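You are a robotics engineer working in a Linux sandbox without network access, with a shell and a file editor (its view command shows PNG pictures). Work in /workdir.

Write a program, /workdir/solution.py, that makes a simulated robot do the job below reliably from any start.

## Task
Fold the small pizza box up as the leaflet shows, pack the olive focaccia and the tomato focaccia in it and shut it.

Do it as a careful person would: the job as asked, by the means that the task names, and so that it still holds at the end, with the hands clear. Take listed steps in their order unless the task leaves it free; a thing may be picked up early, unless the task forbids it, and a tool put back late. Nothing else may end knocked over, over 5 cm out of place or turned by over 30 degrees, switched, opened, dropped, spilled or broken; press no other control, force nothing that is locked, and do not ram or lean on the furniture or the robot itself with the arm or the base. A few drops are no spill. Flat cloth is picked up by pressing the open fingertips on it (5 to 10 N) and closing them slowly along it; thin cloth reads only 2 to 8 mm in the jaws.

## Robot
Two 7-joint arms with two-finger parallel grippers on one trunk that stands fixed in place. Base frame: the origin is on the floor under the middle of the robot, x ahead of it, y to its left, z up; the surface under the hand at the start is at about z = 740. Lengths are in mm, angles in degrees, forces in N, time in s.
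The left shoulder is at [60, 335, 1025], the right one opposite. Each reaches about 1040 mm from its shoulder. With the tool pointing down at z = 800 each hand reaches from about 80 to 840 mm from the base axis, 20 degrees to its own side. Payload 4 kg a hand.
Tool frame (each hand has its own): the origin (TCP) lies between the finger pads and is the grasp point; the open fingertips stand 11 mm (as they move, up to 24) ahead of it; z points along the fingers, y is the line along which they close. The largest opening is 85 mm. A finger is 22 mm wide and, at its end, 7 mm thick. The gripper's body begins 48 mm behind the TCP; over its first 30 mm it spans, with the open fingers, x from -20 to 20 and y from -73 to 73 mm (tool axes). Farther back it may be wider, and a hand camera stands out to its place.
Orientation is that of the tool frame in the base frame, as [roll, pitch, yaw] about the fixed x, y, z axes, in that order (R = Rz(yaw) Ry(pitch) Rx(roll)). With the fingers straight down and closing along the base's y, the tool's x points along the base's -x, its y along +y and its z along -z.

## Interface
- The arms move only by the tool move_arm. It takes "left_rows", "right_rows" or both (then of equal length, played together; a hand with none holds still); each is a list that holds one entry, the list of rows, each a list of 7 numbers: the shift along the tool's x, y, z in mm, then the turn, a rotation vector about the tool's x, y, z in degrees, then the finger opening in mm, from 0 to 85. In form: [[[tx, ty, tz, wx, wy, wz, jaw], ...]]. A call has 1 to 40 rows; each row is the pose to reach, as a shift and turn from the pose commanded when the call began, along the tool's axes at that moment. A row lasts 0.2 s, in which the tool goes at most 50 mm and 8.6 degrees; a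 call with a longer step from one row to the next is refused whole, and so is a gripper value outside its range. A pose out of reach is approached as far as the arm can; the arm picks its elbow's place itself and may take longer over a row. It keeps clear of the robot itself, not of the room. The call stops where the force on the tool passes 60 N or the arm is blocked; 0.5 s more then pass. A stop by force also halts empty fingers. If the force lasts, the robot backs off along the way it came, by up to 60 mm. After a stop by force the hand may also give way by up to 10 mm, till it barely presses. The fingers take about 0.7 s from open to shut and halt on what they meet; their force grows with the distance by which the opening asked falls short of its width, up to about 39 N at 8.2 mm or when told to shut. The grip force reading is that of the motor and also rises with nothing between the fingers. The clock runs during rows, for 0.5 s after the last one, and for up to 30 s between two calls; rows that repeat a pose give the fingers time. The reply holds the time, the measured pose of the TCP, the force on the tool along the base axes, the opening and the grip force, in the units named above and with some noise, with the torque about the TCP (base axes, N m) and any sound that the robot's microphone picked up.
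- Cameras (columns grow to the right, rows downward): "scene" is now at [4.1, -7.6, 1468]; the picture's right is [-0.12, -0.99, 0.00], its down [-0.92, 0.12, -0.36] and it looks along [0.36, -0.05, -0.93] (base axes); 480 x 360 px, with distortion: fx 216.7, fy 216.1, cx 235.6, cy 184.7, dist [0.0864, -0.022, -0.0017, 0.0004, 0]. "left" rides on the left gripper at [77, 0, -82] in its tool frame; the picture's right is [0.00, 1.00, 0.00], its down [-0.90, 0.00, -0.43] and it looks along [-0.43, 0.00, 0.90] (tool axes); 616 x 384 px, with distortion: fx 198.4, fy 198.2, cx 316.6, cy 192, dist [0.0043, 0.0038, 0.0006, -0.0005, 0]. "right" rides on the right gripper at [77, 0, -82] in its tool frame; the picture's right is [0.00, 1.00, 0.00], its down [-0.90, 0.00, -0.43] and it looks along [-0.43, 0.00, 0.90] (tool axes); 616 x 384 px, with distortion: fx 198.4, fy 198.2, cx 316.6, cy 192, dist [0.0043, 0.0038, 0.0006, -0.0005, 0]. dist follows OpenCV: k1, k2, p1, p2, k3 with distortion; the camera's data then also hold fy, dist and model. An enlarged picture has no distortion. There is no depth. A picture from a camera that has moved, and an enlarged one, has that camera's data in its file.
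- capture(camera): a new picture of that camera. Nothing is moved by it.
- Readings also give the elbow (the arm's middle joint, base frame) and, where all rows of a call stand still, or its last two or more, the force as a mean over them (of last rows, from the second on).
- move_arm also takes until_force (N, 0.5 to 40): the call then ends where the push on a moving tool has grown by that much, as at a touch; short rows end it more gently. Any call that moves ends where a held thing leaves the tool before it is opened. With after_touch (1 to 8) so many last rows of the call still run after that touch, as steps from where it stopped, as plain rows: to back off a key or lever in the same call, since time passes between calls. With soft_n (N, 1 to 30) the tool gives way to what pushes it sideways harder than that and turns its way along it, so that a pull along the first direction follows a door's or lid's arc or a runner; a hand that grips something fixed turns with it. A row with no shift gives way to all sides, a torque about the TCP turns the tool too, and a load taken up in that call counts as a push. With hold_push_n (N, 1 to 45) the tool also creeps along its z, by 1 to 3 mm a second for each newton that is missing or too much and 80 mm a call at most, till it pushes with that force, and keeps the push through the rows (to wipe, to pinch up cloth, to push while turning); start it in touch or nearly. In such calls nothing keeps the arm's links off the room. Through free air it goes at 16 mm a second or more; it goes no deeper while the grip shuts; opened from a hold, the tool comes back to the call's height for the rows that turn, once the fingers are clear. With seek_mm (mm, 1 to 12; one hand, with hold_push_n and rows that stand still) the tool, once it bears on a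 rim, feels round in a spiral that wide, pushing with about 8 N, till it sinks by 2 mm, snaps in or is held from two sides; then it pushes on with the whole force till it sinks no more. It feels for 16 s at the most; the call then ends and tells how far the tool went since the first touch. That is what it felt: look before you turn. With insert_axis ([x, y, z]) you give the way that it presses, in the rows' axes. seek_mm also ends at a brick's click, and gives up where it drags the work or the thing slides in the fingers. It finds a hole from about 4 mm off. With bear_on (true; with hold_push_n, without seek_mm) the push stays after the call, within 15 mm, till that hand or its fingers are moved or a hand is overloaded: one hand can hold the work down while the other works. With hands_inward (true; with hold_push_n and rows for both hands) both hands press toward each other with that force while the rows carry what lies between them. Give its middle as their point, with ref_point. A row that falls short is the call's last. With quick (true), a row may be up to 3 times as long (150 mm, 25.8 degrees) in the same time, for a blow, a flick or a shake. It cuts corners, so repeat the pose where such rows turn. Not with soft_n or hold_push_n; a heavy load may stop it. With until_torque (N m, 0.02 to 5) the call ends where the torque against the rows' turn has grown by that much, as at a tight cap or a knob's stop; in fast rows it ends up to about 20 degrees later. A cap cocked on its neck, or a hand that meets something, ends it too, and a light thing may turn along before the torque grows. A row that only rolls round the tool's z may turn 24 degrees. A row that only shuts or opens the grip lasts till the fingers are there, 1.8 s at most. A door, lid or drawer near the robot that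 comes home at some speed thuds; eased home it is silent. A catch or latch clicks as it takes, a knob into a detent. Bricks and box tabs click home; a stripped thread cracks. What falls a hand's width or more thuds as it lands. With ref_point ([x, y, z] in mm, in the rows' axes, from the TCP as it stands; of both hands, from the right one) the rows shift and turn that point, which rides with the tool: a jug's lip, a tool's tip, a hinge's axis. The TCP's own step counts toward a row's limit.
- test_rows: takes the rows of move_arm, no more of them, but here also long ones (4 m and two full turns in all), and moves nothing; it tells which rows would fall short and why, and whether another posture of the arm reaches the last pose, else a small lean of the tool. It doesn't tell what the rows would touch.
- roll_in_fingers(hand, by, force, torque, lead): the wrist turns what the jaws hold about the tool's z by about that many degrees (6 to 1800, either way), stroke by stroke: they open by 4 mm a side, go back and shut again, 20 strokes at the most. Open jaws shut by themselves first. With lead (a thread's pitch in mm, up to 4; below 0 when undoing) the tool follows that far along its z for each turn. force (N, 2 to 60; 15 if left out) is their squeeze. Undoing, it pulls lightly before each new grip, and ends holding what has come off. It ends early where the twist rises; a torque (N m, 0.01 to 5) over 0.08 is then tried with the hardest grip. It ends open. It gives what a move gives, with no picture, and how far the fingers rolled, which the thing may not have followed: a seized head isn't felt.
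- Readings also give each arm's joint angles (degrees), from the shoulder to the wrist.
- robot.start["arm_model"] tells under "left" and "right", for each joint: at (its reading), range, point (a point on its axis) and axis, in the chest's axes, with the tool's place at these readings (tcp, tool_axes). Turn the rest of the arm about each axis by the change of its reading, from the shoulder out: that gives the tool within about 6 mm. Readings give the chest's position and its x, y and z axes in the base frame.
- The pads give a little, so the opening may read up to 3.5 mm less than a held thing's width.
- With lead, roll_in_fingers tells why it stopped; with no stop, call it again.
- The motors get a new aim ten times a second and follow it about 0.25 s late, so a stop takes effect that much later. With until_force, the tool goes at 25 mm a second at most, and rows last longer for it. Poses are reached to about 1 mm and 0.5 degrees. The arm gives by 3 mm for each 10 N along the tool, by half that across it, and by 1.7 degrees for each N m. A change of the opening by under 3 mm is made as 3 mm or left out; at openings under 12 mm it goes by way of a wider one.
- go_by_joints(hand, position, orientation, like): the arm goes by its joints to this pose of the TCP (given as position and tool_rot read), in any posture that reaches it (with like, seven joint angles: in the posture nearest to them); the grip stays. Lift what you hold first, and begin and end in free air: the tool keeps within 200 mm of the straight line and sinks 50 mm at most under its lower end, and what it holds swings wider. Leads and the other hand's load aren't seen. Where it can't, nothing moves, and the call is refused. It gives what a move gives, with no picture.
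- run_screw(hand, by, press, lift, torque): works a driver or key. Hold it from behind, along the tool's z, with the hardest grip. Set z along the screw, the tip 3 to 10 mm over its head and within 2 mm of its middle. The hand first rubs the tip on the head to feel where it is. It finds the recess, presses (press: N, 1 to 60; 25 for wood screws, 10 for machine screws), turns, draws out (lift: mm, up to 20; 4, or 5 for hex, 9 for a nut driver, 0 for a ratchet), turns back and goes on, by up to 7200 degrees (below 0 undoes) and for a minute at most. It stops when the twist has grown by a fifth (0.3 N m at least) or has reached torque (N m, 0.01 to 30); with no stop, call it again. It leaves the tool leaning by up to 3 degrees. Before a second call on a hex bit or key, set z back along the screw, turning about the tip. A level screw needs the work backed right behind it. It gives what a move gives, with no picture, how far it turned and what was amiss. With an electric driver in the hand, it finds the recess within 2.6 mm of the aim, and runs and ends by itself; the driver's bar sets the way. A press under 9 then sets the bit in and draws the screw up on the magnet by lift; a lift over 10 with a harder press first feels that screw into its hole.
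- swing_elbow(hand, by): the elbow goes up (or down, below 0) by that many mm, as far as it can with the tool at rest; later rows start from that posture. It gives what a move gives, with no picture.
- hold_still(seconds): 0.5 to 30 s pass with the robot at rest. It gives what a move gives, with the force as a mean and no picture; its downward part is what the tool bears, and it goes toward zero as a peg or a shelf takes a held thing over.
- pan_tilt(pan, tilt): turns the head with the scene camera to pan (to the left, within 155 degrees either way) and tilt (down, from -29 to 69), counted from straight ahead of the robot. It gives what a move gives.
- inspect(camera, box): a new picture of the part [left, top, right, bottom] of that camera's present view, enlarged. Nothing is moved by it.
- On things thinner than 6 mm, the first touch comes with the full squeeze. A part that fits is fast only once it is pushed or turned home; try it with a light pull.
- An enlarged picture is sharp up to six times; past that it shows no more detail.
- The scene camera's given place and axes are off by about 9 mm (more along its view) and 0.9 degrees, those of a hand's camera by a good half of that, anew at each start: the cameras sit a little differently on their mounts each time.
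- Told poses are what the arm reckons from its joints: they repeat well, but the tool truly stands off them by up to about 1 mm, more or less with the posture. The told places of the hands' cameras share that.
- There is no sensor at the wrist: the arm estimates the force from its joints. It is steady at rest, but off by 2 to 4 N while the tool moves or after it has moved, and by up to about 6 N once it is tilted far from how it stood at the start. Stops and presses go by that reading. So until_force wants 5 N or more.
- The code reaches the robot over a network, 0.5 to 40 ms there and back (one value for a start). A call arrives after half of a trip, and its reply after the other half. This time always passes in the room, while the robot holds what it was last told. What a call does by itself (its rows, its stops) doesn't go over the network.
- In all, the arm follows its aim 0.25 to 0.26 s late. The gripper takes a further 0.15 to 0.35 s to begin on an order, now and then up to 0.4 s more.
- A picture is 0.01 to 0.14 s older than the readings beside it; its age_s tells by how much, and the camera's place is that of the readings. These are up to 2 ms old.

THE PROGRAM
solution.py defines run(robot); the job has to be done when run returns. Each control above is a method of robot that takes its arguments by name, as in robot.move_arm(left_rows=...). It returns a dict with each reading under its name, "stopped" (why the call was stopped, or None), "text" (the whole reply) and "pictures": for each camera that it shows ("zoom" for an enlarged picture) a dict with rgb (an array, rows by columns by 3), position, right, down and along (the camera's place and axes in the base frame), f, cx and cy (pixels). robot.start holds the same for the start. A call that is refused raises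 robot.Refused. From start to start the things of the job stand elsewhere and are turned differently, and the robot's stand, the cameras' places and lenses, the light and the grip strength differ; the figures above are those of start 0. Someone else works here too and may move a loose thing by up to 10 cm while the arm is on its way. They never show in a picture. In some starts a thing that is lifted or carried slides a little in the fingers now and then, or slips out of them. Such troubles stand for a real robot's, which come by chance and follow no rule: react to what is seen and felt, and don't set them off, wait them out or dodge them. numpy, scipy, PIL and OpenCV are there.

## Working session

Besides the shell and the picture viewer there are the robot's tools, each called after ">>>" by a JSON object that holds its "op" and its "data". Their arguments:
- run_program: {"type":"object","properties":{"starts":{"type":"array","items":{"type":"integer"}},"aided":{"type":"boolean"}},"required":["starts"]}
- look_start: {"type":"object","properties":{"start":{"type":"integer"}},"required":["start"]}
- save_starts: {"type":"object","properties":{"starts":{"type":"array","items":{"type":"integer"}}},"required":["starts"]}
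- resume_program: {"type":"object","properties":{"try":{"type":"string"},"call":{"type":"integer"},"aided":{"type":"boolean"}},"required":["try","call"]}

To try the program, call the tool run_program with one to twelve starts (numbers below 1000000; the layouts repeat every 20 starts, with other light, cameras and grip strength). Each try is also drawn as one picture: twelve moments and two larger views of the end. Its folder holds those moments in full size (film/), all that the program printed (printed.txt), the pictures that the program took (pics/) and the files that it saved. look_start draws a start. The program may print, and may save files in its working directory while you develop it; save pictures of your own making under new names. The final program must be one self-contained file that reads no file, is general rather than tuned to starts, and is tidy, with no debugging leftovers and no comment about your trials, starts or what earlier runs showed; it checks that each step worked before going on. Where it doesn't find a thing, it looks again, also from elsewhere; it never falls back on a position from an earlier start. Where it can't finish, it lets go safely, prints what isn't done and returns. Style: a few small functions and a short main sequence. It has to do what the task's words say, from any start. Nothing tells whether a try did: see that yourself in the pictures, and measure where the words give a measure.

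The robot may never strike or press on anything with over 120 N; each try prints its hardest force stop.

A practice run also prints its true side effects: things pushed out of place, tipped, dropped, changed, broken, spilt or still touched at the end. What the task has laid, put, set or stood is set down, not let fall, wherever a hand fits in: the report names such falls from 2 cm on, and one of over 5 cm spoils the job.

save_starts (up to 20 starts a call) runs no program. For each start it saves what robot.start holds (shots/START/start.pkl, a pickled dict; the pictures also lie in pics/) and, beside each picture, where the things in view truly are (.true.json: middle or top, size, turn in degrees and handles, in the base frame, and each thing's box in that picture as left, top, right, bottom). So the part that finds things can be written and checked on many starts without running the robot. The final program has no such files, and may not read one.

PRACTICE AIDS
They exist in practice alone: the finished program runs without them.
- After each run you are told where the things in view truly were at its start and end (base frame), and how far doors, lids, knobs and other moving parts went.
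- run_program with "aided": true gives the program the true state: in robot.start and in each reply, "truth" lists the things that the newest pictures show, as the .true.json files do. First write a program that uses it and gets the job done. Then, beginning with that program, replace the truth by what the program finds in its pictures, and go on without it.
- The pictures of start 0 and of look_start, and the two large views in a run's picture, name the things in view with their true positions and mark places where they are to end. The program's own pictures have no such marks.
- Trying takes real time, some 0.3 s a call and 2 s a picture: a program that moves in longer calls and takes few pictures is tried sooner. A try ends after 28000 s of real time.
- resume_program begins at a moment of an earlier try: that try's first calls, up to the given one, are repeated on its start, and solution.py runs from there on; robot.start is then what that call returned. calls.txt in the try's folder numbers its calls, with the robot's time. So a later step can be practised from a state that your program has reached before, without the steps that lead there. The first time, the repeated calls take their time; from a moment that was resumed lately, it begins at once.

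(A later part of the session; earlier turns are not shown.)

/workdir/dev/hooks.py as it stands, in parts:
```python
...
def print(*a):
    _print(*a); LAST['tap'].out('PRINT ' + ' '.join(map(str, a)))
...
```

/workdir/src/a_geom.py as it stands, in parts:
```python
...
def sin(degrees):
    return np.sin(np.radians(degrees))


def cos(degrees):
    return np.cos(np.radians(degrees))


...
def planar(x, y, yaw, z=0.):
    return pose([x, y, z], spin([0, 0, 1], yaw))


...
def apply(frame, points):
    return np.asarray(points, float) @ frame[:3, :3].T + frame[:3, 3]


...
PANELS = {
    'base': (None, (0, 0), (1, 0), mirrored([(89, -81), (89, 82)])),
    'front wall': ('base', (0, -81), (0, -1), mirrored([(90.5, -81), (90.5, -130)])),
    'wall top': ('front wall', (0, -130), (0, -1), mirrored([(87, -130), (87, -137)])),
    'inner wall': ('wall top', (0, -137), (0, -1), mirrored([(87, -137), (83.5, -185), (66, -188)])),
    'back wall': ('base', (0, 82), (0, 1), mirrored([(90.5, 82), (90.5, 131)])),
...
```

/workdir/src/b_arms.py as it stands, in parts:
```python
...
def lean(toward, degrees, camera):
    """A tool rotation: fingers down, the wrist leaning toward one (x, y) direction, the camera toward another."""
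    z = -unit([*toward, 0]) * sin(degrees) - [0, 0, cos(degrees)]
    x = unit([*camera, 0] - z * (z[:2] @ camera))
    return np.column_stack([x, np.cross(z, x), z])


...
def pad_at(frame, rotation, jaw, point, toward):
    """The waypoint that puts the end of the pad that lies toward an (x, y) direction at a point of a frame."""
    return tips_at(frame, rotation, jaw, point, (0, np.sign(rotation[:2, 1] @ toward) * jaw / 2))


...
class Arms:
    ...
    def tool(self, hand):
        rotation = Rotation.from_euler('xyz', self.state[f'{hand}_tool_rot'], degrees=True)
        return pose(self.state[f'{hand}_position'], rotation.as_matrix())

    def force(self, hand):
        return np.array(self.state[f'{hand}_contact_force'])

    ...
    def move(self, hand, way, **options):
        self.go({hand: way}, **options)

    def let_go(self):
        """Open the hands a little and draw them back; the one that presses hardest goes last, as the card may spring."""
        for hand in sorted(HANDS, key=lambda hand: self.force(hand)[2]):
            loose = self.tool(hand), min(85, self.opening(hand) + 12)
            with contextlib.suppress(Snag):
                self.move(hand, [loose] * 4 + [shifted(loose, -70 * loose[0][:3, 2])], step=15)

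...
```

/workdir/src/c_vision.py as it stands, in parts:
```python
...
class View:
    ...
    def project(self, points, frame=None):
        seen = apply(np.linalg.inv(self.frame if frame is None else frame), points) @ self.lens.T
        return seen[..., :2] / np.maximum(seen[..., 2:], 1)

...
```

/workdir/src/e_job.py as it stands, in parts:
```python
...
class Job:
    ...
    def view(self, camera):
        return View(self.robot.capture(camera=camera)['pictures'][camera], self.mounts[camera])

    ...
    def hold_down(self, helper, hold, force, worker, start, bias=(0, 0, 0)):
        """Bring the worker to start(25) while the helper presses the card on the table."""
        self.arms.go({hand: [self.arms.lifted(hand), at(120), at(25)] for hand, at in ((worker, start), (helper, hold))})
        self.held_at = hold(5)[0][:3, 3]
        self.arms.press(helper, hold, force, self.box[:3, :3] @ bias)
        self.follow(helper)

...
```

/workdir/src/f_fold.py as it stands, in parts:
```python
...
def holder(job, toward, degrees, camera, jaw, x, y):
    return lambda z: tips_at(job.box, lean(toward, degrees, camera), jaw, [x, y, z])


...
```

```bash
cd /workdir; cat src/d_plan.py src/g_pack.py
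```

```text
# ---------------------------------------------------------------- making room

WRIST_REACH = (232., 735.)
# Card that juts over the edge of the table is seen less well, which counts like a gap this narrow.
OVERHANG = 14.
# Balls that cover a hand and its camera, as (x, y, z, radius) in the tool frame.
HAND_BALLS = np.array([(77, -28, -82, 24), (77, 28, -82, 24), (0, -38, -65, 32), (0, 38, -65, 32), (0, 0, -130, 50),
                       (0, 0, -210, 50), (0, 0, -310, 50)], float)


def footprint(folds):
    """Points round the outside of the box."""
    corners = np.concatenate([slab[0] for slab in slabs(BASE, folds)])
    hull = cv2.convexHull(np.float32(corners[:, :2]))[:, 0]
    return np.array([(x, y, 0) for start, end in zip(hull, np.roll(hull, -1, 0))
                     for x, y in np.linspace(start, end, 2 + int(np.linalg.norm(end - start) / 30))[1:]])


class Room:
    """What stands round the box: the table's edge, the leaflet and anything else that is not white."""

    def __init__(self, edge, leaflet):
        self.edge, self.leaflet, self.distance = edge, leaflet, None

    def map_clutter(self, view, corners):
        own = cv2.dilate(fill(MAP_SHAPE, [view.shadow(slab) for slab in corners]), np.ones((5, 5)))
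        clutter = (view.on_map(view.card) > .3) & (own == 0) & (depth_on_table(self.edge, map_points(TABLE)) > 20)
        self.distance = CELL * ndimage.distance_transform_edt(~ndimage.binary_opening(clutter, np.ones((5, 5))))

    def clearance(self, points):
        cells = ((points[..., :2] - MAP_CORNER) / CELL)[..., ::-1]
        gap = np.hypot(sample(self.distance, cells), 3 * np.maximum(points[..., 2] - TABLE - 30, 0))
        if self.leaflet is None:
            return gap
        x, y, z = np.moveaxis(apply(np.linalg.inv(self.leaflet), points), -1, 0)
        beyond = np.stack([abs(x) - 210, np.maximum(z * sin(27) - y * cos(27), y - 193), z - 265])
        return np.minimum(gap, np.linalg.norm(np.maximum(beyond, 0), axis=0) + np.minimum(beyond.max(axis=0), 0))

    def margins(self, places, folds, poses, support):
        """The spare room, in mm, of the box, of the point that the table must bear and of the arms at their poses."""
        outline = carried(places, footprint(folds))
        spare = [self.clearance(outline), 4 * depth_on_table(self.edge, carried(places, [support])),
                 np.maximum(4 * depth_on_table(self.edge, outline), OVERHANG)]
        for hand, (tool, jaw) in poses:
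            balls = np.vstack([[(0, side * jaw / 2, tip(jaw) - 15, 17) for side in (-1, 1)], HAND_BALLS])
            centres = carried(places, apply(tool, balls[:, :3]))
            own, other = (np.linalg.norm(centres[:, -1:] - SHOULDER[side], axis=-1) for side in (hand, OTHER[hand]))
            from_edge = np.hypot(depth_on_table(self.edge, centres[:, :2]), centres[:, :2, 2] - TABLE - 15)
            spare += [self.clearance(centres) - balls[:, 3], centres[..., 0] - balls[:, 3] - 95, 4 * (from_edge - 10),
                      2 * np.minimum(own - WRIST_REACH[0], WRIST_REACH[1] - own), other - 160]
        return np.array([part.min(axis=-1) for part in spare])

    def discomfort(self, places, *work):
        return np.sum(np.maximum(30 - self.margins(places, *work), 0) ** 3, axis=0) / 100 + abs(places[:, 2] + 90)

    def best_place(self, box, *work):
        """The place (x, y, yaw) of the box that leaves the hands most room for the work."""
        places = grid(np.arange(340, 580, 8), np.arange(0, 360, 8), np.arange(-102, -77, 4))
        travel = np.linalg.norm(places[:, :2] - box[:2, 3], axis=1)
        return places[np.argmin(self.discomfort(places, *work) + travel / 20)]

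    def next_place(self, box, folds, goal):
        """The end of the next straight stroke on a roomy way to the goal; where it is tight, strokes are short."""
        cell, start = np.array([12., 12., 3.]), goal - change_to(box, goal)
        first = np.floor(np.minimum(start - goal, 0) / cell) - [10, 10, 3]
        shape = np.int32(np.maximum(start - goal, 0) / cell - first) + [11, 11, 4]
        places = goal + (np.stack(np.indices(shape), -1) + first) * cell
        spare = np.minimum(self.clearance(carried(places, footprint(folds))).min(axis=-1),
                           depth_on_table(self.edge, carried(places, [(0, 0, 0)]))[..., 0] - 60)
        toll = (np.maximum(24 - spare, 0) / 6) ** 2
        steps = np.linalg.norm(np.indices((3, 3, 3)) - 1, axis=0)
        to_go = np.where(np.all(places == goal, axis=-1), 0, 1e6)
        for _ in range(80):
            to_go = np.minimum(to_go, toll / 2 + ndimage.grey_erosion(to_go + toll / 2, structure=-steps))
        strokes = (places - start) / cell
        lines = [np.moveaxis((start - goal) / cell - first + strokes * share, -1, 0) for share in (.1, .3, .5, .7, .9)]
        tolls = np.mean([ndimage.map_coordinates(toll, line, order=1) for line in lines], axis=0)
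        cost = .85 * (np.linalg.norm(strokes, axis=-1) + abs(strokes).max(axis=-1) * tolls) + to_go
        stray = np.linalg.norm(strokes * [1.2, 1.2, 2], axis=-1)
        cost[(stray > np.clip(spare, 12, 26)) | ((stray < 2) & (to_go > 0))] = np.inf
        return places[np.unravel_index(np.argmin(cost), shape)]


def side_work():
    """The outermost hand poses of folding the sides, the ears and the front wall, and the point to be borne."""
    poses = [('right', tips_at(BASE, lean([0, -1], 7, [-1, 0]), 76, [0, -153, 0])),
             ('right', tips_at(BASE, lean([.25, -1], 31, [-1, 0]), 85, [20, -45, 65]))]
    for s, hand in SIDE.items():
        poses += [(hand, tips_at(BASE, lean([s, 0], degrees, camera), jaw, [s * x, y, z]))
                  for degrees, camera, jaw, x, y, z in ((5, [0, 1], 50, 122, 0, 0), (24, [0, 1], 50, 45, 0, 15),
                                                        (3, [s, 0], 0, 132, 108, 18), (3, [s, 0], 0, 132, -108, 18),
                                                        (3, [s, 0], 0, 73, 116, 120), (3, [s, 0], 0, 50, 92, 18))]
    return poses, (0, -135, 0)


def lid_work():
    """The same for folding and shutting the lid."""
    poses = [('left', tips_at(BASE, lean([0, 1], 5, [-1, 0]), 50, [-25, 309, z])) for z in (0, 120)]
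    poses += [('left', tips_at(BASE, lean([-1, 0], 15, [-1, 0]), 80, [-10, 284, 14])),
              ('left', tips_at(BASE, lean([0, 1], 0, [-1, 0]), 85, [0, 310, 130])),
              ('right', tips_at(BASE, lean([4, 1], 60, [-4, -1]), 0, [68, -124, 70])),
              ('right', tips_at(BASE, lean([3, -1], 19, [0, -1]), 0, [20, -136, 85]))]
    for s, hand in SIDE.items():
        poses += [(hand, tips_at(BASE, lean([s, 0], degrees, camera), jaw, [s * x, 222, z]))
                  for degrees, camera, jaw, x, z in ((5, [0, 1], 50, 109, 0), (24, [0, 1], 50, 45, 15),
                                                     (22, [s, 0], 85, 10, 0), (5, [0, 1], 50, 88, 120))]
    return poses, (0, -86, 0)


# ---------------------------------------------------------------- packing and shutting

BOARD = 9.
GRIP_HEIGHT = 7.
# About this opening squeezes a focaccia enough to carry it and too little to dent it.
GRIP = 44.
SLOTS = (np.array([-33., 3.]), np.array([33., 3.]))


def across(frame, z, jaw):
    """The right hand across a focaccia, its fingertips z over the table, its camera turned ahead."""
    along = frame[:2, 1] * np.sign(frame[:2, 1] @ [cos(20), sin(20)])
    return with_jaw(tips_at(BASE, lean([1, 0], 0, along), GRIP, [*frame[:2, 3], TABLE + z]), jaw)


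def within_box(job, frame):
    return place_of(np.linalg.inv(job.box) @ frame)


def in_box(job, frame):
    return np.all(abs(within_box(job, frame)[:2]) < 75)


def in_slot(job, frame, slot):
    x, y, yaw = within_box(job, frame)
    return np.all(abs([x, y] - slot) + abs(sin(yaw)) * np.array([55, 23]) < [14, 13])


def focaccias_near(view, top, point, reach):
    """The focaccias round a point, the nearest first; none unless one lies about there."""
    def distance(frame):
        return np.linalg.norm(frame[:2, 3] - point[:2])

    found = sorted(find_focaccias(view, TABLE + top, point, reach), key=distance)
    return found if found and distance(found[0]) < 35 else []


def loose_focaccias(job, count):
    """So many focaccias outside the box, the olive one first."""
    def seen_by(camera, around, reach):
        return [frame for frame in find_focaccias(job.view(camera), TABLE + BOARD + FOCACCIA_HEIGHT, around, reach)
                if not in_box(job, frame) and depth_on_table(job.room.edge, frame[:3, 3]) > 0]

    glimpsed = [frame[:3, 3] for frame in seen_by('scene', apply(job.box, [150, 50, 0]), 420)]
    beside = apply(job.box, [(300, 70, 0), (200, 0, 0), (380, 0, 0), (300, 180, 0)])
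    for around in [*glimpsed, *beside]:
        spot = [around[0] - 35, around[1], TABLE + 220]
        job.arms.move('right', [job.arms.lifted('right')] + [(pose(spot, lean([-1, 0], 25, [1, 0])), 85)] * 2)
        found = seen_by('right', around, 240)
        if len(found) == count:
            return found
    raise Snag('a focaccia is not found')


def shove_aside(job, frame, others):
    """Push away, by its upper edge, a focaccia that leaves a finger no room beside this one; tells whether one did."""
    top = frame[2, 3] - TABLE - tip(GRIP) + tip(72)
    for s, other in itertools.product((-1, 1), others):
        if np.all(abs(apply(np.linalg.inv(other) @ frame, [s * 36, 0, 0])[:2]) < [32, 70]):
            job.arms.move('right', [across(frame @ planar(s * x, 0, 0), top + z, 72)
                                    for x, z in ((-11, 30), (-11, 30), (-11, 6), (-11, -4), (4, -4), (0, 20))], step=7)
            return True
    return False


def pick(job, frame):
    """Take a focaccia by its sides; returns the waypoint of the grip."""
    arms, ground = job.arms, frame[2, 3] - TABLE - FOCACCIA_HEIGHT
    for _ in range(4):
        arms.move('right', [across(frame, 75, 85)] * 2)
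        view, before = job.view('right'), frame[:3, 3]
        frame, *others = focaccias_near(view, ground + FOCACCIA_HEIGHT, before, 170) or [None]
        if frame is None:
            raise Snag('the focaccia is not where it was seen')
        beside = view.project(apply(frame, grid([-33, 33], [-45, -30, 30, 45], [-FOCACCIA_HEIGHT])))
        ground = CARD if in_box(job, frame) else BOARD * (np.median(sample(view.brown, beside)) > .25)
        settled = np.linalg.norm(before - [*frame[:2, 3], TABLE + ground + FOCACCIA_HEIGHT]) < 5
        if settled and (in_box(job, frame) or not shove_aside(job, frame, others)):
            break
    arms.move('right', [across(frame, z, 57) for z in (75, 75, 45, ground + GRIP_HEIGHT)], step=10)
    for jaw in np.arange(GRIP, GRIP - 4, -1):
        arms.move('right', [across(frame, ground + GRIP_HEIGHT, 48)])
        arms.move('right', [across(frame, ground + GRIP_HEIGHT, jaw)] * 3)
        if arms.state['right_grasp_force'] > .8:
            break
    return arms.goal['right']


def lay_down(job, way):
    """Carry the focaccia along a way and set it down at the end of it."""
    job.arms.move('right', way[:-1] + [shifted(way[-1], [0, 0, 15])], step=30, carrying=True)
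    job.arms.move('right', [shifted(way[-1], [0, 0, .5])], step=5)
    job.arms.move('right', [with_jaw(way[-1], 52)] * 4 + [with_jaw(shifted(way[-1], [0, 0, 90]), 52)], step=20)


def place(job, slot):
    """Carry the held focaccia low to the box, see how it sits in the fingers and lift it over the side."""
    arms, jaw, target = job.arms, job.arms.goal['right'][1], job.box @ planar(*slot, 0)
    outside = job.box @ planar(min(160, within_box(job, arms.tool('right'))[0]), slot[1], 0)
    arms.move('right', [arms.lifted('right', TABLE + 45 + tip(GRIP))], step=10, carrying=True)
    arms.move('right', [across(outside, 45, jaw)] * 2, step=25, turn=6, carrying=True)
    tool = arms.tool('right')[:3, 3]
    for held in focaccias_near(job.view('right'), 45 + FOCACCIA_HEIGHT - GRIP_HEIGHT, tool, 90)[:1]:
        target = pose([*(tool - held[:3, 3])[:2], 0]) @ target
    lay_down(job, [across(frame, z, jaw) for frame, z in ((outside, 68), (target, 68), (target, 68),
                                                          (target, CARD + GRIP_HEIGHT))])


def pack(job):
    """Lay the olive and then the tomato focaccia in the box; what has slipped astray is picked up again."""
    for _ in range(8):
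        inside = [frame for frame in find_focaccias(job.view('right'), TABLE + CARD + FOCACCIA_HEIGHT, job.box[:3, 3], 120)
                  if in_box(job, frame)]
        free = [slot for slot in SLOTS if not any(in_slot(job, frame, slot) for frame in inside)]
        if not free:
            return
        astray = [frame for frame in inside if not any(in_slot(job, frame, slot) for slot in SLOTS)]
        grip = None
        try:
            grip = pick(job, (astray or loose_focaccias(job, 2 - len(inside)))[0])
            place(job, free[0])
        except Snag as snag:
            print(f'Packing: {snag}')
            if grip and 'held thing left' not in str(snag):
                lay_down(job, [job.arms.lifted('right', TABLE + 85), shifted(grip, [0, 0, 60]), grip])
            job.arms.let_go()
        job.look()
    raise Snag('the focaccias are not both in the box')


def back_finger(job, point, degrees):
    """The open left hand behind the lid, the pad of its far finger at a point."""
    return pad_at(job.box, lean([0, 1], degrees, [-1, 0]), 85, point, [0, 1])


def lower_lid(job):
    """Push the lid over from behind, until its wings are inside the sides and the fingers straddle the back wall."""
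    arms, first = job.arms, min(job.folds['back wall'] + job.folds['lid'] - 8, 50)

    def near_finger(point, degrees):
        rotation = lean([0, 1], degrees, [-1, 0])
        return tips_at(job.box, rotation, 85, point, (0, -49.5 * np.sign(rotation[1, 1])))

    def behind(wall, lid, degrees, gap=6, above=-18):
        return near_finger(lid_point(wall, lid, 153) + [0, gap, above], degrees)

    def on_wall(z, y=-79):
        return tips_at(job.box, lean([4, 1], 60, [-4, -1]), 0, [68, y, 49 + z], (-11, 0))

    arms.move('left', [arms.lifted('left', TABLE + 260)])
    job.hold_down('right', on_wall, 20, 'left', lambda z: behind(first, 8, -12, 45, 80))
    arms.move('left', [behind(first, 8, 0, 45)])
    arms.move('left', [behind(first, 8, 0), behind(58, 12, 3), behind(70, 17, 8), behind(80, 22, 12)], step=15)
    for wall, lid, degrees in ((84, 32, 16), (85, 42, 20), (85, 52, 22), (85, 60, 24)):
        arms.move('left', [near_finger(lid_point(wall, lid, 132, -2), degrees)], step=10)
        if arms.force('left')[2] > 12:
            raise Snag('a wing of the lid sits on a side')
    arms.move('left', [near_finger(lid_point(85, 62, 76, -2), 33), back_finger(job, [0, 97, 40], 33),
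                       back_finger(job, [0, 82, 40], 32)], step=10)
    arms.move('right', [on_wall(14), on_wall(18, -124), tips_at(job.box, lean([4, 1], 20, [-4, -1]), 0, [60, -145, 90])],
              step=25)


def tuck_flap(job):
    """Push the flap in behind the front wall while the left hand bears the lid down, then press the lid home."""
    arms = job.arms

    def pusher(y, z):
        return tips_at(job.box, lean([3, -1], 19, [0, -1]), 0, [20, y, z], (-11, 0))

    arms.move('right', [pusher(-125, 85)], step=25)
    arms.move('right', [pusher(-100, 84), pusher(-88, 78), pusher(-78, 70), pusher(-68, 64), pusher(-56, 61)], step=6)
    for degrees, y in ((27, -60), (22, -63), (17, -66), (12, -68), (7, -69)):
        arms.go({'left': [back_finger(job, [0, 82, 40], degrees)], 'right': [pusher(y, 61)]}, turn=2.5)
    arms.move('right', [pusher(-90, 64), pusher(-90, 110)], step=15)
    arms.go({'left': [back_finger(job, [0, 90, 40], 20), back_finger(job, [0, 100, 140], 20)],
             'right': [pusher(-35, 110), pusher(-35, 70)]}, step=20)
    arms.move('right', [pusher(-35, 44)], step=5)
    arms.move('right', [pusher(-35, 120)], step=10)


def shut(job):
    lower_lid(job)
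    tuck_flap(job)


# ---------------------------------------------------------------- the job

def fold(job, step, arguments, usual, least, by_feel=False):
    """Repeat a step until its creases, which it brings to about the usual angles, are seen at the least ones.

    A step whose result is partly hidden, and so judged by feel, must also have run without a snag.
    """
    for _ in range(4):
        felt_right = True
        try:
            step(job, *arguments)
        except Snag as snag:
            print(f'{step.__name__}: {snag}')
            job.arms.let_go()
            felt_right = not by_feel
        job.look(usual)
        if felt_right and all(job.folds[name] >= angle for name, angle in zip(usual, least)):
            return
    raise Snag(f'{step.__name__} did not take')


def fold_tray(job):
    for s, side in SIDE.items():
        fold(job, fold_side, [s], {f'{side} side': 86, f'{side} front ear': -18, f'{side} back ear': -18}, [77])
    for s, side in SIDE.items():
        fold(job, fold_ears, [s], {f'{side} front ear': 74, f'{side} back ear': 74, f'{side} side': 82}, [50, 50])
    fold(job, curl_front, [], {'inner wall': 86}, [62])
    fold(job, fold_front, [], {'front wall': 90}, [78], by_feel=True)
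    job.folds.update(dict.fromkeys(('front wall', 'left side', 'right side'), 90))


def fold_lid(job):
    for s, side in SIDE.items():
        fold(job, fold_wing, [s], {f'{side} lid wing': 100}, [92])
    fold(job, fold_flap, [], {'lid flap': 56}, [36])
    fold(job, raise_back, [], {'back wall': 42, 'lid': 8, 'lid flap': 44}, [22])


def run(robot):
    job = Job(robot)
    try:
        survey(job, find_blank(job))
        make_room(job, side_work(), drag_blank)
        fold_tray(job)
        make_room(job, lid_work(), carry_tray)
        fold_lid(job)
        pack(job)
        fold(job, shut, [], {'back wall': 87, 'lid': 94, 'lid flap': 86}, [78, 84])
    except (Snag, robot.Refused) as snag:
        job.arms.let_go()
        print(f'Not done: {snag}')
```

```bash
cd /workdir; cat dev/hooks.py; cat dev/log.sh; cat dev/build.sh; cat dev/x2.py
```

```text
# ======================= DEV HOOKS
import sys, time, pickle, base64, traceback
class Tap:
    def __init__(s, robot):
        s.robot, s.start, s.Refused, s.n, s.truth, s.said, s.t, s.job = robot, robot.start, robot.Refused, 0, {}, {}, 0, None
        s.sw = [99, 99]; s.f = open('log.txt', 'w'); s.note(robot.start)
    def note(s, r):
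        for t in r.get('truth') or []: s.truth[t['name'].replace('small pizza box ', '')] = t
        s.t = r.get('time_s', s.t)
    def out(s, text): s.f.write(text.replace(', ', ',') + '\n'); s.f.flush()
    def changes(s):
        now = {}
        for n, t in sorted(s.truth.items()):
            if 'now' in t: now[short(n)] = round(t['now'])
            elif 'centre' in t and 'shirt' not in n:
                now[n.replace('small pizza ', '').replace('pizza box ', '').replace('focaccia', '').strip()[:5]] = (*[round(v) for v in t['centre']], round(t['yaw']), *([t['tilt']] if t.get('tilt') else []))
        old, s.said = s.said, now
        return ' '.join(f'{k}={v}' for k, v in now.items() if old.get(k, 0) != v)
    def __getattr__(s, name):
        def call(**kw):
            s.n += 1
            r = getattr(s.robot, name)(**kw); s.note(r)
            if name in ('move_arm', 'hold_still', 'swing_elbow', 'go_by_joints'):
                f = sys._getframe(1)
                while f.f_code.co_name in ('send', 'go', 'move', 'wait', 'send_logged'): f = f.f_back
                line = f'{s.n} {f.f_code.co_name}:{f.f_lineno} ' + s.changes()
                sw = [swivel(r, h) for h in HANDS]
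                if np.abs(np.subtract(sw, s.sw)).max() > 7: line += f' E{sw}'; s.sw = sw
                for h in HANDS:
                    F = np.array(r[h + '_contact_force'])
                    if np.abs(F).max() > 2.5: line += f' |{h[0]}F{F.round().astype(int).tolist()}'
                    if r[h + '_grasp_force'] > 1 and r[h + '_opening'] > 2: line += f" |{h[0]}G{r[h + '_opening']:.1f}/{r[h + '_grasp_force']:.0f}"
                extra = [l[:150] for l in r['text'].split('\n') if l and not l.startswith(("stops so far", 'time_s', 'left_', 'right_', 'chest', 'head pan', 'left joints allow', 'right joints allow')) and 'cx and cy' not in l]
                s.out(line + (' TEXT ' + ' / '.join(extra) if extra else ''))
            return r
        return call
def swivel(r, h):
    R = Rotation.from_euler('xyz', r[h + '_tool_rot'], degrees=True).as_matrix()
    a = unit(np.array(r[h + '_position']) - 310 * R[:, 2] - SHOULDER[h]); e = np.array(r[h + '_elbow']) - SHOULDER[h]
    out = unit(np.cross([0, 0, 1], a)) * (1 if h == 'left' else -1)
    return round(np.degrees(np.arctan2(e @ out, e @ unit([0, 0, 1] - a * a[2]))))
def short(n): return ''.join(w[0] for w in n.split()).upper()
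def report(job, tag):
    tap = job.robot; t = tap.truth.get('small pizza box')
    line = f'{tap.n} == {tag} t={tap.t:.0f} box={place_of(job.box).round(1).tolist()}'
    if t and tap.start.get('truth'):
        e = place_of(np.linalg.inv(planar(*t['centre'][:2], t['yaw'])) @ job.box)
        line += f' err={e.round(1).tolist()} ' + ' '.join(f"{short(n)}={v:.0f}/{tap.truth[n]['now']:.0f}" for n, v in job.folds.items() if n in tap.truth and abs(v - tap.truth[n]['now']) > 3)
    else: line += ' ' + ' '.join(f'{short(n)}={v:.0f}' for n, v in job.folds.items())
    tap.out(line + f' share={LAST.get("share", 0):.2f}')
    state = {k: v for k, v in vars(job).items() if k not in ('robot', 'arms', 'room')}
    pickle.dump({'n': tap.n, 'state': state, 'goal': job.arms.goal, 'room': job.room and vars(job.room)}, open(f'state_{tap.n}.pkl', 'wb'))
LAST = {}
def wrap(name, after):
    fn = globals()[name]
    def w(*a, **k):
        r = fn(*a, **k); after(r, *a); return r
    w.__name__ = name; globals()[name] = w
wrap('fit_box', lambda r, *a: LAST.update(share=r[2]))
wrap('find_blank', lambda r, job: report(job, 'blank'))
wrap('survey', lambda r, job, views: job.robot.out(f"survey edge={place_of(job.room.edge).round().tolist()} leaflet={None if job.room.leaflet is None else place_of(job.room.leaflet @ pose([210, 0, 0])).round().tolist()} true={[place_of(planar(*t['centre'][:2], t['yaw']) @ pose([210, -96.5, 0])).round().tolist() for n, t in job.robot.truth.items() if 'leaflet' in n]}"))
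wrap('drag_blank', lambda r, job, place: job.robot.out(f'wanted {place.round().tolist()}'))
wrap('find_focaccias', lambda r, *a: LAST['tap'].out(f"{LAST['tap'].n} foc {[place_of(f).round(1).tolist() for f in r]}"))
_look = Job.look
def look(job, *a, **k):
    try: _look(job, *a, **k)
    finally: report(job, 'look')
Job.look = look
_fold, _pack = fold, pack
def fold(job, step, a, *rest, **k):
    job.robot.out(f'{job.robot.n} ## {step.__name__} {a}')
    if step.__name__ == STOP: raise Snag('dev stop')
    return _fold(job, step, a, *rest, **k)
def pack(job):
    job.robot.out(f'{job.robot.n} ## pack')
    if STOP == 'pack': raise Snag('dev stop')
    return _pack(job)
_print = print
def print(*a):
    _print(*a); LAST['tap'].out('PRINT ' + ' '.join(map(str, a)))
def restore(robot):
    robot.start = {**robot.robot.hold_still(seconds=.5), 'truth': True}
    RESUME = min(RESUMES, key=lambda d: np.linalg.norm(d['goal']['left'][0][:3, 3] - robot.start['left_position']))
    robot.n = RESUME["n"] + 1; LAST["n"] = RESUME["n"]
    for h in HANDS: robot.note(robot.robot.capture(camera=h)); robot.n += 1
    job = Job(robot); vars(job).update(RESUME['state']); job.arms.goal = RESUME['goal']
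    job.room = Room.__new__(Room); vars(job.room).update(RESUME['room'] or {})
    return job
_run = run
def run(robot):
    LAST['tap'] = tap = Tap(robot)
    try:
        if 'main' in globals(): main(restore(tap) if RESUMES else Job(tap))
        else: _run(tap)
    except Exception:
        tap.out(traceback.format_exc()); _print(traceback.format_exc()[-300:])
#!/bin/bash
# dev/log.sh RUN_start FROM_PATTERN NLINES
grep -A ${3:-40} -m1 -- "$2" /workdir/runs/$1/log.txt | sed 's/ |[lr]G[0-9./]*\( |\|$\)/\1/g; s/hand out of reach,approached as far as the arm can: row [0-9]*//; s/; the commanded pose is now the measured one//; s/views_from_above/look/; s/(1 is at the shoulder)//' | grep -vE '^[0-9]+ [a-z_]+:[0-9]+ *$' | cut -c1-${4:-170}
#!/bin/bash
# dev/build.sh [extra.py]   env: STOP=step  R="rundir:call rundir:call"  FINAL=1
cd /workdir
cat src/*.py > solution.py
if [ -z "$FINAL" ]; then
python3 - "$R" "$STOP" >> solution.py <<'Q'
import sys,glob,base64,zlib,pickle,numpy as np
print(f'STOP = {sys.argv[2]!r}')
states=[pickle.load(open('/workdir/runs/{}/state_{}.pkl'.format(*r.split(':')),'rb')) for r in sys.argv[1].split()]
for d in states:
    if d['room'] and d['room']['distance'] is not None: d['room']['distance']=np.minimum(d['room']['distance'],200).astype(np.uint8).astype(np.float32)
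print(f'import pickle, zlib, base64\nRESUMES = pickle.loads(zlib.decompress(base64.b64decode({base64.b64encode(zlib.compress(pickle.dumps(states)))!r})))')
Q
cat dev/hooks.py "$@" >> solution.py
fi
python3 -m py_compile solution.py && wc -l solution.py
def main(job):
    n = LAST['n']
    try:
        if n in (98,): fold(job, curl_front, [], {'inner wall': 86}, [62])
        if n in (98, 166, 133, 136): fold(job, fold_front, [], {'front wall': 90}, [78], by_feel=True)
        if n > 250: pack(job)
    except Snag as snag:
        job.arms.let_go(); print(f'Not done: {snag}')
```

```bash
cd /workdir; dev/log.sh 055_start25 "## fold_side" 100 230
```

```text
24 ## fold_side [-1]
25 hold_down:684  E[26,21]
27 press:296 box=(492,120,741,-90) |rF[-2,-2,18]
28 press:300  |rF[-4,-6,29]
29 press:300  |rF[-6,-8,38]
30 crease:786  |lF[-2,2,10] |rF[-5,-7,38]
31 crease:787  |lF[-1,15,7] |rF[-5,-8,38]
32 crease:788 LS=46 |lF[-1,15,9] |rF[-5,-7,38]
33 crease:791 LS=19 box=(493,120,741,-90) |lF[-2,0,3] |rF[-5,-8,38]
34 crease:792 LBE=-3 LFE=-3 LS=137 |lF[-2,6,9] |rF[-5,-7,38]
35 crease:795 LBE=-39 LFE=-39 LS=148 |lF[2,6,5] |rF[-5,-7,38]
36 crease:797 LBE=-34 LFE=-34 LS=147 |lF[-1,6,4] |rF[-5,-7,38]
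37 crease:798 LBE=-16 LFE=-15 LS=73 box=(493,122,741,-90) |rF[-3,-4,37]
38 look:668 box=(491,120,742,-90) E[50,53]
43 == look t=88 box=[491.5,119.9,-90.1] err=[0.1,0.5,-0.1]  share=0.99
44 hold_down:684  E[23,20]
46 press:296 box=(491,120,741,-90) |rF[-2,-3,18]
47 press:300  |rF[-4,-9,29]
48 press:300  |rF[-5,-9,36]
49 crease:791 box=(491,121,741,-90) |rF[-5,-9,36]
50 crease:792 LS=82 box=(498,92,742,-87) |lF[5,-1,-42] |rF[-5,3,44]
51 crease:795 box=(499,84,741,-87) E[31,17] |lF[0,8,-13] |rF[-2,-1,34]
52 crease:797 box=(499,83,741,-87) |lF[-2,7,-1] |rF[-2,-1,33]
53 crease:798 LBE=-15 LFE=-14 LS=73 box=(499,83,741,-88) E[20,17] |rF[-2,0,31]
54 look:668 box=(496,79,742,-87) E[48,52]
59 == look t=123 box=[496.4,78.4,-87.0] err=[0.6,0.4,0.0]  share=0.90
60 hold_down:684  E[21,21]
62 press:296 box=(496,79,741,-87) |rF[-3,-3,18]
63 press:300  |rF[-5,-7,30]
64 press:300  |rF[-6,-9,38]
65 crease:791  |rF[-6,-9,37]
66 crease:792 LS=84 olive=(559,-158,758,-180) box=(499,57,742,-88) tomat=(475,-161,758,-176) |lF[4,-2,-43] |rF[-7,4,46]
67 crease:795 olive=(561,-169,758,-179) box=(502,45,741,-87) tomat=(477,-172,758,-176) E[30,19] |lF[-3,8,3] |rF[-2,-2,36]
68 crease:797  |lF[-3,7,3] |rF[-2,-2,36]
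69 crease:798 LS=74 E[18,18] |rF[-2,0,35]
70 look:668 board=(519,-174,744,-177) olive=(561,-171,758,-179) box=(500,43,741,-87) tomat=(477,-174,758,-176) E[46,53]
72 spread:227  E[57,59]
75 == look t=158 box=[500.8,42.4,-87.0] err=[0.6,0.7,0.0]  share=0.84
76 hold_down:684  E[26,21] |lF[2,2,4]
78 press:296  |rF[-3,-1,17]
79 press:300  |rF[-4,-5,31]
80 press:300  |rF[-6,-6,38]
81 crease:791  |rF[-5,-6,37]
82 crease:792 LS=83 olive=(564,-195,758,-178) box=(506,17,742,-86) tomat=(481,-200,758,-175) |lF[4,-4,-43] |rF[-4,4,44]
83 crease:795 olive=(565,-203,758,-179) box=(509,8,741,-87) tomat=(482,-207,758,-176) |lF[-2,10,-9] |rF[-3,0,36]
84 crease:797 olive=(565,-204,758,-179) box=(509,7,741,-87) tomat=(482,-208,758,-176) |lF[-2,7,-1] |rF[-4,-1,36]
85 crease:798 LS=73 |rF[-3,1,35]
86 look:668 olive=(565,-206,758,-179) box=(508,5,741,-87) tomat=(481,-210,758,-176) TEXT stopped in row 3 (right hand): the held thing left the tool
87 look:668 board=(524,-212,744,-177) E[50,53]
92 == look t=194 box=[508.0,4.4,-86.8] err=[0.6,0.0,0.2]  share=0.84
PRINT Not done: fold_side did not take
```

```bash
cd /workdir; ls runs/055_start25 runs/055_start25/film; sed -n 44,56p runs/055_start25/calls.txt | cut -c1-200; echo; grep -B14 -A8 "87 N" runs/055_start56/log.txt | cut -c1-260
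```

```text
runs/055_start25:
calls.txt
film
film.png
log.txt
pics
printed.txt
solution.py
state_15.pkl
state_24.pkl
state_43.pkl
state_59.pkl
state_75.pkl
state_92.pkl

runs/055_start25/film:
00_0s.png
01_21s.png
02_32s.png
03_42s.png
04_56s.png
05_76s.png
06_93s.png
07_111s.png
08_129s.png
09_155s.png
10_174s.png
11_200s.png
44 93.4 s move_arm
45 95.2 s move_arm
46 96.8 s move_arm
47 97.7 s move_arm
48 98.7 s move_arm
49 100.5 s move_arm
50 104.2 s move_arm
51 106.5 s move_arm
52 111.1 s hold_still
53 114.2 s move_arm
54 120.3 s move_arm
55 121.6 s move_arm
56 122.4 s go_by_joints

51 crease:795 LBE=-35 LFE=-35 LS=148 |lF[1,8,2] |lG38.2/3 |rF[-3,-8,34] |rG85.4/2
52 crease:797 LBE=-30 LFE=-30 LS=146 |lF[0,7,1] |lG38.2/3 |rF[-3,-8,34] |rG85.4/2
53 crease:798 LBE=-13 LFE=-12 LS=70 box=(441,306,741,-101) E[11,15] |rF[-4,-6,32] |rG86.2/2
54 views_from_above:668 box=(439,303,742,-101) E[29,48]
55 views_from_above:668  E[34,56]
56 spread:227 
57 spread:227  E[35,69]
59 == look t=103 box=[438.8,303.0,-101.3] err=[0.0,-0.1,-0.3]  share=1.00
60 hold_down:684  E[14,34]
61 hold_down:684  E[11,16]
62 press:296 box=(439,303,741,-101) |rF[-1,-2,12] |rG85.4/1
63 press:300 box=(440,304,741,-101) |rF[-4,-7,25] |rG85.4/2
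64 press:300  |rF[-5,-9,33] |rG86.2/2
65 crease:791 box=(440,305,741,-101) |rF[-5,-9,33] |rG86.2/2
66 crease:792 LS=86 olive=(477,-13,758,104) box=(441,278,741,-97) tomat=(454,68,758,108) E[20,16] |lF[-3,0,-1] |rF[-2,1,4] |rG85.4/1 TEXT stopped in row 14 (right hand): the force on the tool passed its limit at 87 N (the readings are from after the stop); the
PRINT fold_side: stopped in row 14 (right hand): the force on the tool passed its limit at 87 N (the readings are from after the stop); the commanded pose is now the measured one
67 let_go:287 LS=85 |rF[-2,1,4] |rG85.4/1
68 let_go:287 box=(441,277,742,-97)
69 views_from_above:668 board=(466,27,744,106) E[35,50] |lF[-3,0,-2]
70 views_from_above:668  E[40,58]
71 spread:227 
72 spread:227  E[36,69] |lF[-3,1,-2]
74 == look t=134 box=[440.7,277.2,-96.6] err=[-0.1,-0.3,0.4]  share=0.96
74 ## fold_side [1]
```

View /workdir/runs/055_start25/film/07_111s.png

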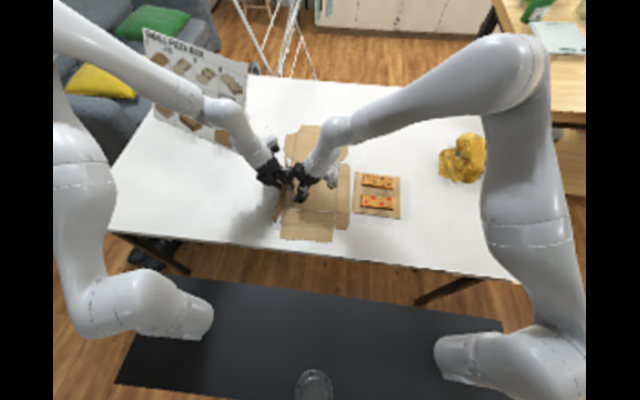

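```bash
cd /workdir; for r in runs/04[5-8]_start* runs/055_start*; do python3 - $r <<'Q'
import sys,re
r=sys.argv[1]
try: L=open(r+'/log.txt').read().split('\n')
except: sys.exit()
out=[];on=False
for l in L:
    if '## ' in l: on='fold_side' in l; 
    if on:
        m=re.search(r'crease:\d+ .*?([LR]S=\d+)',l)
        if m: out.append(m[1])
        if '== look' in l: out.append('|')
print(r[5:],' '.join(out))
Q
done
```

```text
045_start0 LS=46 LS=19 LS=137 LS=139 | RS=43 RS=17 RS=136 RS=148 RS=80 |
045_start13 LS=46 LS=19 LS=135 LS=148 LS=78 | RS=44 RS=18 RS=134 RS=148 RS=79 |
045_start15 LS=44 LS=18 LS=135 LS=145 LS=79 | RS=45 RS=18 RS=135 RS=147 RS=80 |
045_start16 LS=46 LS=19 LS=134 LS=147 LS=78 | RS=43 RS=17 RS=135 RS=149 RS=81 |
045_start3 LS=46 LS=19 LS=136 LS=146 LS=80 | RS=42 RS=17 RS=135 RS=145 RS=80 |
045_start7 LS=46 LS=19 LS=136 LS=146 LS=80 | RS=44 RS=18 RS=135 RS=147 RS=81 |
045_start9 LS=48 LS=20 LS=136 LS=148 LS=79 | RS=43 RS=17 RS=135 RS=150 RS=80 |
046_start15 
047_start0 LS=46 LS=19 LS=137 LS=150 LS=87 | RS=46 RS=19 RS=136 RS=150 RS=149 RS=87 |
047_start13 LS=44 LS=18 LS=136 LS=146 LS=84 | RS=43 RS=17 RS=136 RS=148 RS=147 RS=85 |
047_start15 LS=43 LS=17 LS=135 LS=145 LS=144 LS=84 | RS=44 RS=18 RS=136 RS=147 RS=145 RS=70 | RS=140 RS=157 RS=92 |
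047_start16 LS=46 LS=20 LS=136 LS=145 LS=84 | RS=40 RS=16 RS=135 RS=154 RS=150 RS=87 |
047_start6 LS=47 LS=20 LS=136 LS=148 LS=147 LS=85 | RS=46 RS=19 RS=136 RS=158 RS=157 RS=91 |
047_start7 LS=45 LS=19 LS=137 LS=147 LS=145 LS=84 | RS=43 RS=18 RS=136 RS=153 RS=150 RS=87 |
047_start9 LS=47 LS=20 LS=136 LS=148 LS=146 LS=68 | LS=139 LS=151 LS=150 LS=88 | RS=45 RS=18 RS=136 RS=157 RS=156 RS=91 |
048_start21 LS=44 LS=18 LS=136 LS=147 LS=85 | RS=45 RS=19 RS=136 RS=149 RS=148 RS=86 |
048_start22 LS=44 LS=18 LS=136 LS=148 LS=147 LS=85 | RS=42 RS=17 RS=136 RS=147 RS=146 RS=85 |
048_start24 LS=46 LS=19 LS=136 LS=147 LS=145 LS=84 | RS=42 RS=17 RS=136 RS=148 RS=147 RS=85 |
048_start26 LS=48 LS=20 LS=137 LS=153 LS=152 LS=88 | RS=45 RS=18 RS=136 RS=157 RS=92 |
048_start29 LS=46 LS=20 LS=136 LS=146 LS=144 LS=67 | LS=140 LS=150 LS=149 LS=88 | RS=44 RS=18 RS=137 RS=160 RS=93 |
048_start30 LS=45 LS=18 LS=138 LS=148 LS=147 LS=86 | RS=43 RS=17 RS=136 RS=146 RS=84 |
048_start32 LS=46 LS=19 LS=135 LS=147 LS=146 LS=85 | RS=44 RS=18 RS=136 RS=151 RS=150 RS=87 |
048_start35 LS=44 LS=18 LS=136 LS=147 LS=146 LS=68 | LS=138 LS=152 LS=151 LS=89 | RS=44 RS=18 RS=136 RS=148 RS=86 |
048_start36 LS=47 LS=20 LS=136 LS=146 LS=85 | LS=84 | RS=4 | RS=47 RS=17 RS=134 RS=146 RS=145 RS=84 |
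048_start37 LS=44 LS=18 LS=135 LS=145 LS=84 | RS=42 RS=17 RS=136 RS=147 RS=146 RS=84 |
055_start20 LS=47 LS=19 LS=137 LS=154 LS=90 | RS=44 RS=18 RS=136 RS=150 RS=149 RS=87 |
055_start23 LS=47 LS=20 LS=137 LS=153 LS=89 | RS=42 RS=17 RS=136 RS=150 RS=87 |
055_start25 LS=46 LS=19 LS=137 LS=148 LS=147 LS=73 | LS=82 LS=73 | LS=84 LS=74 | LS=83 LS=73 |
055_start28 LS=46 LS=19 LS=136 LS=148 LS=147 LS=85 | RS=46 RS=19 RS=137 RS=158 RS=157 RS=91 |
055_start31 LS=46 LS=19 LS=137 LS=150 LS=87 | RS=42 RS=17 RS=136 RS=150 RS=148 RS=86 |
055_start33 LS=45 LS=18 LS=137 LS=151 LS=149 LS=86 | RS=43 RS=17 RS=136 RS=148 RS=86 |
055_start34 LS=46 LS=19 LS=137 LS=148 LS=72 | LS=84 LS=70 | LS=83 LS=75 | LS=84 | RS=43 RS=17 RS=136 RS=145 RS=84 |
055_start38 LS=48 LS=20 LS=138 LS=153 LS=152 LS=88 | RS=42 RS=16 RS=136 RS=150 RS=148 RS=86 |
055_start39 LS=45 LS=19 LS=137 LS=147 LS=85 | RS=43 RS=17 RS=135 RS=150 RS=148 RS=86 |
055_start41 LS=46 LS=20 LS=137 LS=150 LS=87 | RS=44 RS=18 RS=137 RS=148 RS=86 |
055_start49 LS=46 LS=19 LS=135 LS=146 LS=145 LS=84 | RS=1 RS=42 RS=16 RS=135 RS=149 RS=148 RS=86 |
055_start56 LS=48 LS=20 LS=136 LS=148 LS=146 LS=70 | LS=86 | RS=46 RS=19 RS=135 RS=153 RS=160 RS=92 |
```

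```bash
cd /workdir; cat > dev/x3.py <<'E'
def main(job):
    s = -1; name = 'left side'; hand = 'left'; arms = job.arms; width = 49.5; radius = .68 * width
    _, pivot, away, _ = PANELS[name]
    hinge = planar(*pivot, np.degrees(np.arctan2(away[1], away[0])))
    def pad(x, z, degrees=5, jaw=50):
        return pad_at(job.box @ hinge, lean([1, 0], degrees, [0, sum(away)]), jaw, [x, 0, z], [1, 0])
    def face(angle):
        degrees, jaw = (np.interp(angle, [90, 135], span) for span in ([8, 24], [50, 34]))
        return pad(radius * cos(angle + 6), 1.5 + radius * sin(angle + 6), degrees, jaw)
    def tell(tag, pic=False):
        inv = np.linalg.inv(job.box)
        job.robot.out(f'   {tag} L={apply(inv, arms.tool("left")[:3, 3]).round(1).tolist()} cmd={apply(inv, arms.goal["left"][0][:3, 3]).round(1).tolist()} R={apply(inv, arms.tool("right")[:3, 3]).round(1).tolist()}')
        if pic:
            v = job.view('scene'); u = v.project(apply(job.box, [[-30, 0, 70]]))[0]
            job.robot.inspect(camera='scene', box=[int(u[0] - 48), int(u[1] - 36), int(u[0] + 48), int(u[1] + 36)])
            job.robot.capture(camera='left'); job.robot.capture(camera='right')
    job.hold_down('right', holder(job, [-s, 0], 22, [-s, 0], 85, 5 * s, 0), 38, hand, lambda z: pad(23.5, z + 10), [-3, 0, 0])
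    tell('start')
    arms.move(hand, [pad(12, 31)], step=7); tell('edge66')
    for a in np.linspace(85, 138, 6):
        arms.move(hand, [face(a)], step=7); tell(f'face{a:.0f}', a in (85,))
    for k, w in enumerate([face(130), pad(0, radius, 10), pad(27, radius, 5)]):
        arms.move(hand, [w], step=14); tell(f'back{k}')
    arms.move(hand, [pad(22, 2)], step=12); tell('low')
    arms.move(hand, [pad(7.5, 2)], step=7); tell('low in', True)
    for k in range(1, 6):
        arms.move(hand, [pad(7.5 - 8.1 * k / 5, 2 + 33 * k / 5, 5 + .6 * k)], step=8); tell(f'up{k}')
        if arms.force('left')[2] < -12: tell('hooked', True); break
    arms.move(hand, [pad(20, 10)], step=8)
    arms.let_go()
E
R="055_start25:43" dev/build.sh dev/x3.py; sed -n 40,45p runs/055_start25/calls.txt
```

```text
1313 solution.py
40 86.8 s go_by_joints
41 87.6 s go_by_joints
42 87.6 s capture
43 87.7 s capture
44 93.4 s move_arm
45 95.2 s move_arm
```

>>> {"op": "resume_program", "data": {"try": "055_start25", "call": 43, "aided": true}}

```text
start 25: the program ran to its end; ended at 121 s after 37 calls; force stops 0; side effects: none; picture: runs/056_start25/film.png
truly, at the start (base frame, mm): small pizza box middle [478.0, 105.0, 741.0], turned -86.0 degrees; olive focaccia middle [557.0, -146.0, 758.0], turned 176.0 degrees; small pizza box inside top [480.0, 105.0, 743.0], turned -86.0 degrees; tomato focaccia middle [473.0, -143.0, 758.0], turned -180.0 degrees; small pizza box front wall middle [372.0, 96.0, 741.0], turned to -0.0 degrees (shut 90.0, open 0.0); small pizza box left side middle [470.0, 218.0, 741.0], turned to 0.0 degrees (shut 90.0, open 0.0); focaccia board middle [515.0, -144.0, 744.0], turned 178.0 degrees; small pizza box left front ear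 middle [362.0, 210.0, 741.0], turned to -0.0 degrees (shut 90.0, open 0.0); small pizza box wall top middle [344.0, 94.0, 741.0], turned to -0.0 degrees (shut 90.0, open 0.0); small pizza box inner wall middle [317.0, 92.0, 741.0], turned to 0.0 degrees (shut 90.0, open 0.0); small pizza box back wall middle [584.0, 113.0, 741.0], turned to -0.0 degrees (shut 90.0, open 0.0); small pizza box right side middle [487.0, -9.0, 741.0], turned to 0.0 degrees (shut 90.0, open 0.0); small pizza box right front ear middle [380.0, -17.0, 741.0], turned to -0.0 degrees (shut 90.0, open 0.0); small pizza box left back ear middle [575.0, 226.0, 741.0], turned to 0.0 degrees (shut 90.0, open 0.0); small pizza box right back ear middle [592.0, -1.0, 741.0], turned to 0.0 degrees (shut 90.0, open 0.0); small pizza box lid middle [685.0, 120.0, 741.0], turned to 0.0 degrees (shut 90.0, open 0.0)
truly, at the end (base frame, mm): small pizza box middle [493.0, 124.0, 742.0], turned -90.0 degrees; olive focaccia middle [557.0, -146.0, 758.0], turned 176.0 degrees; small pizza box inside top [495.0, 124.0, 743.0], turned -90.0 degrees; tomato focaccia middle [473.0, -143.0, 758.0], turned -180.0 degrees; small pizza box left side middle [494.0, 215.0, 766.0], turned to 85.2 degrees (shut 90.0, open 0.0); small pizza box right side middle [492.0, 10.0, 742.0], turned to 0.0 degrees (shut 90.0, open 0.0); small pizza box left back ear middle [598.0, 223.0, 765.0], turned to -17.8 degrees (shut 90.0, open 0.0); small pizza box left front ear middle [388.0, 225.0, 765.0], turned to -17.8 degrees (shut 90.0, open 0.0); small pizza box front wall middle [387.0, 125.0, 742.0], turned to 0.0 degrees (shut 90.0, open 0.0); small pizza box back wall middle [599.0, 123.0, 742.0], turned to -0.0 degrees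 (shut 90.0, open 0.0); small pizza box wall top middle [359.0, 125.0, 742.0], turned to -0.0 degrees (shut 90.0, open 0.0); small pizza box right front ear middle [385.0, 11.0, 742.0], turned to 0.1 degrees (shut 90.0, open 0.0); small pizza box right back ear middle [598.0, 10.0, 742.0], turned to 0.1 degrees (shut 90.0, open 0.0); small pizza box inner wall middle [332.0, 125.0, 742.0], turned to -0.0 degrees (shut 90.0, open 0.0); small pizza box lid middle [700.0, 123.0, 741.0], turned to 0.0 degrees (shut 90.0, open 0.0); small pizza box left lid wing middle [704.0, 226.0, 742.0], turned to 0.0 degrees (shut 90.0, open 0.0)
truly, parts that move: small pizza box front wall turns from 90 (shut) to 0 (open) degrees: -0 at the start, -0 to -0 on the way, 0 at the end; small pizza box left side turns from 90 (shut) to 0 (open) degrees: 0 at the start, 0 to 148.3 on the way, 85.2 at the end; small pizza box left front ear turns from 90 (shut) to 0 (open) degrees: -0 at the start, -38.7 to 0.1 on the way, -17.8 at the end; small pizza box wall top turns from 90 (shut) to 0 (open) degrees: -0 at the start, -0 to -0 on the way, -0 at the end; small pizza box inner wall turns from 90 (shut) to 0 (open) degrees: 0 at the start, 0 to 0 on the way, -0 at the end; small pizza box back wall turns from 90 (shut) to 0 (open) degrees: -0 at the start, -0 to -0 on the way, -0 at the end; small pizza box right side turns from 90 (shut) to 0 (open) degrees: 0 at the start, 0 to 0 on the way, 0 at the end; small pizza box right front ear turns from 90 (shut) to 0 (open) degrees: -0 at the start, -0 to 0.1 on the way, 0.1 at the end
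```

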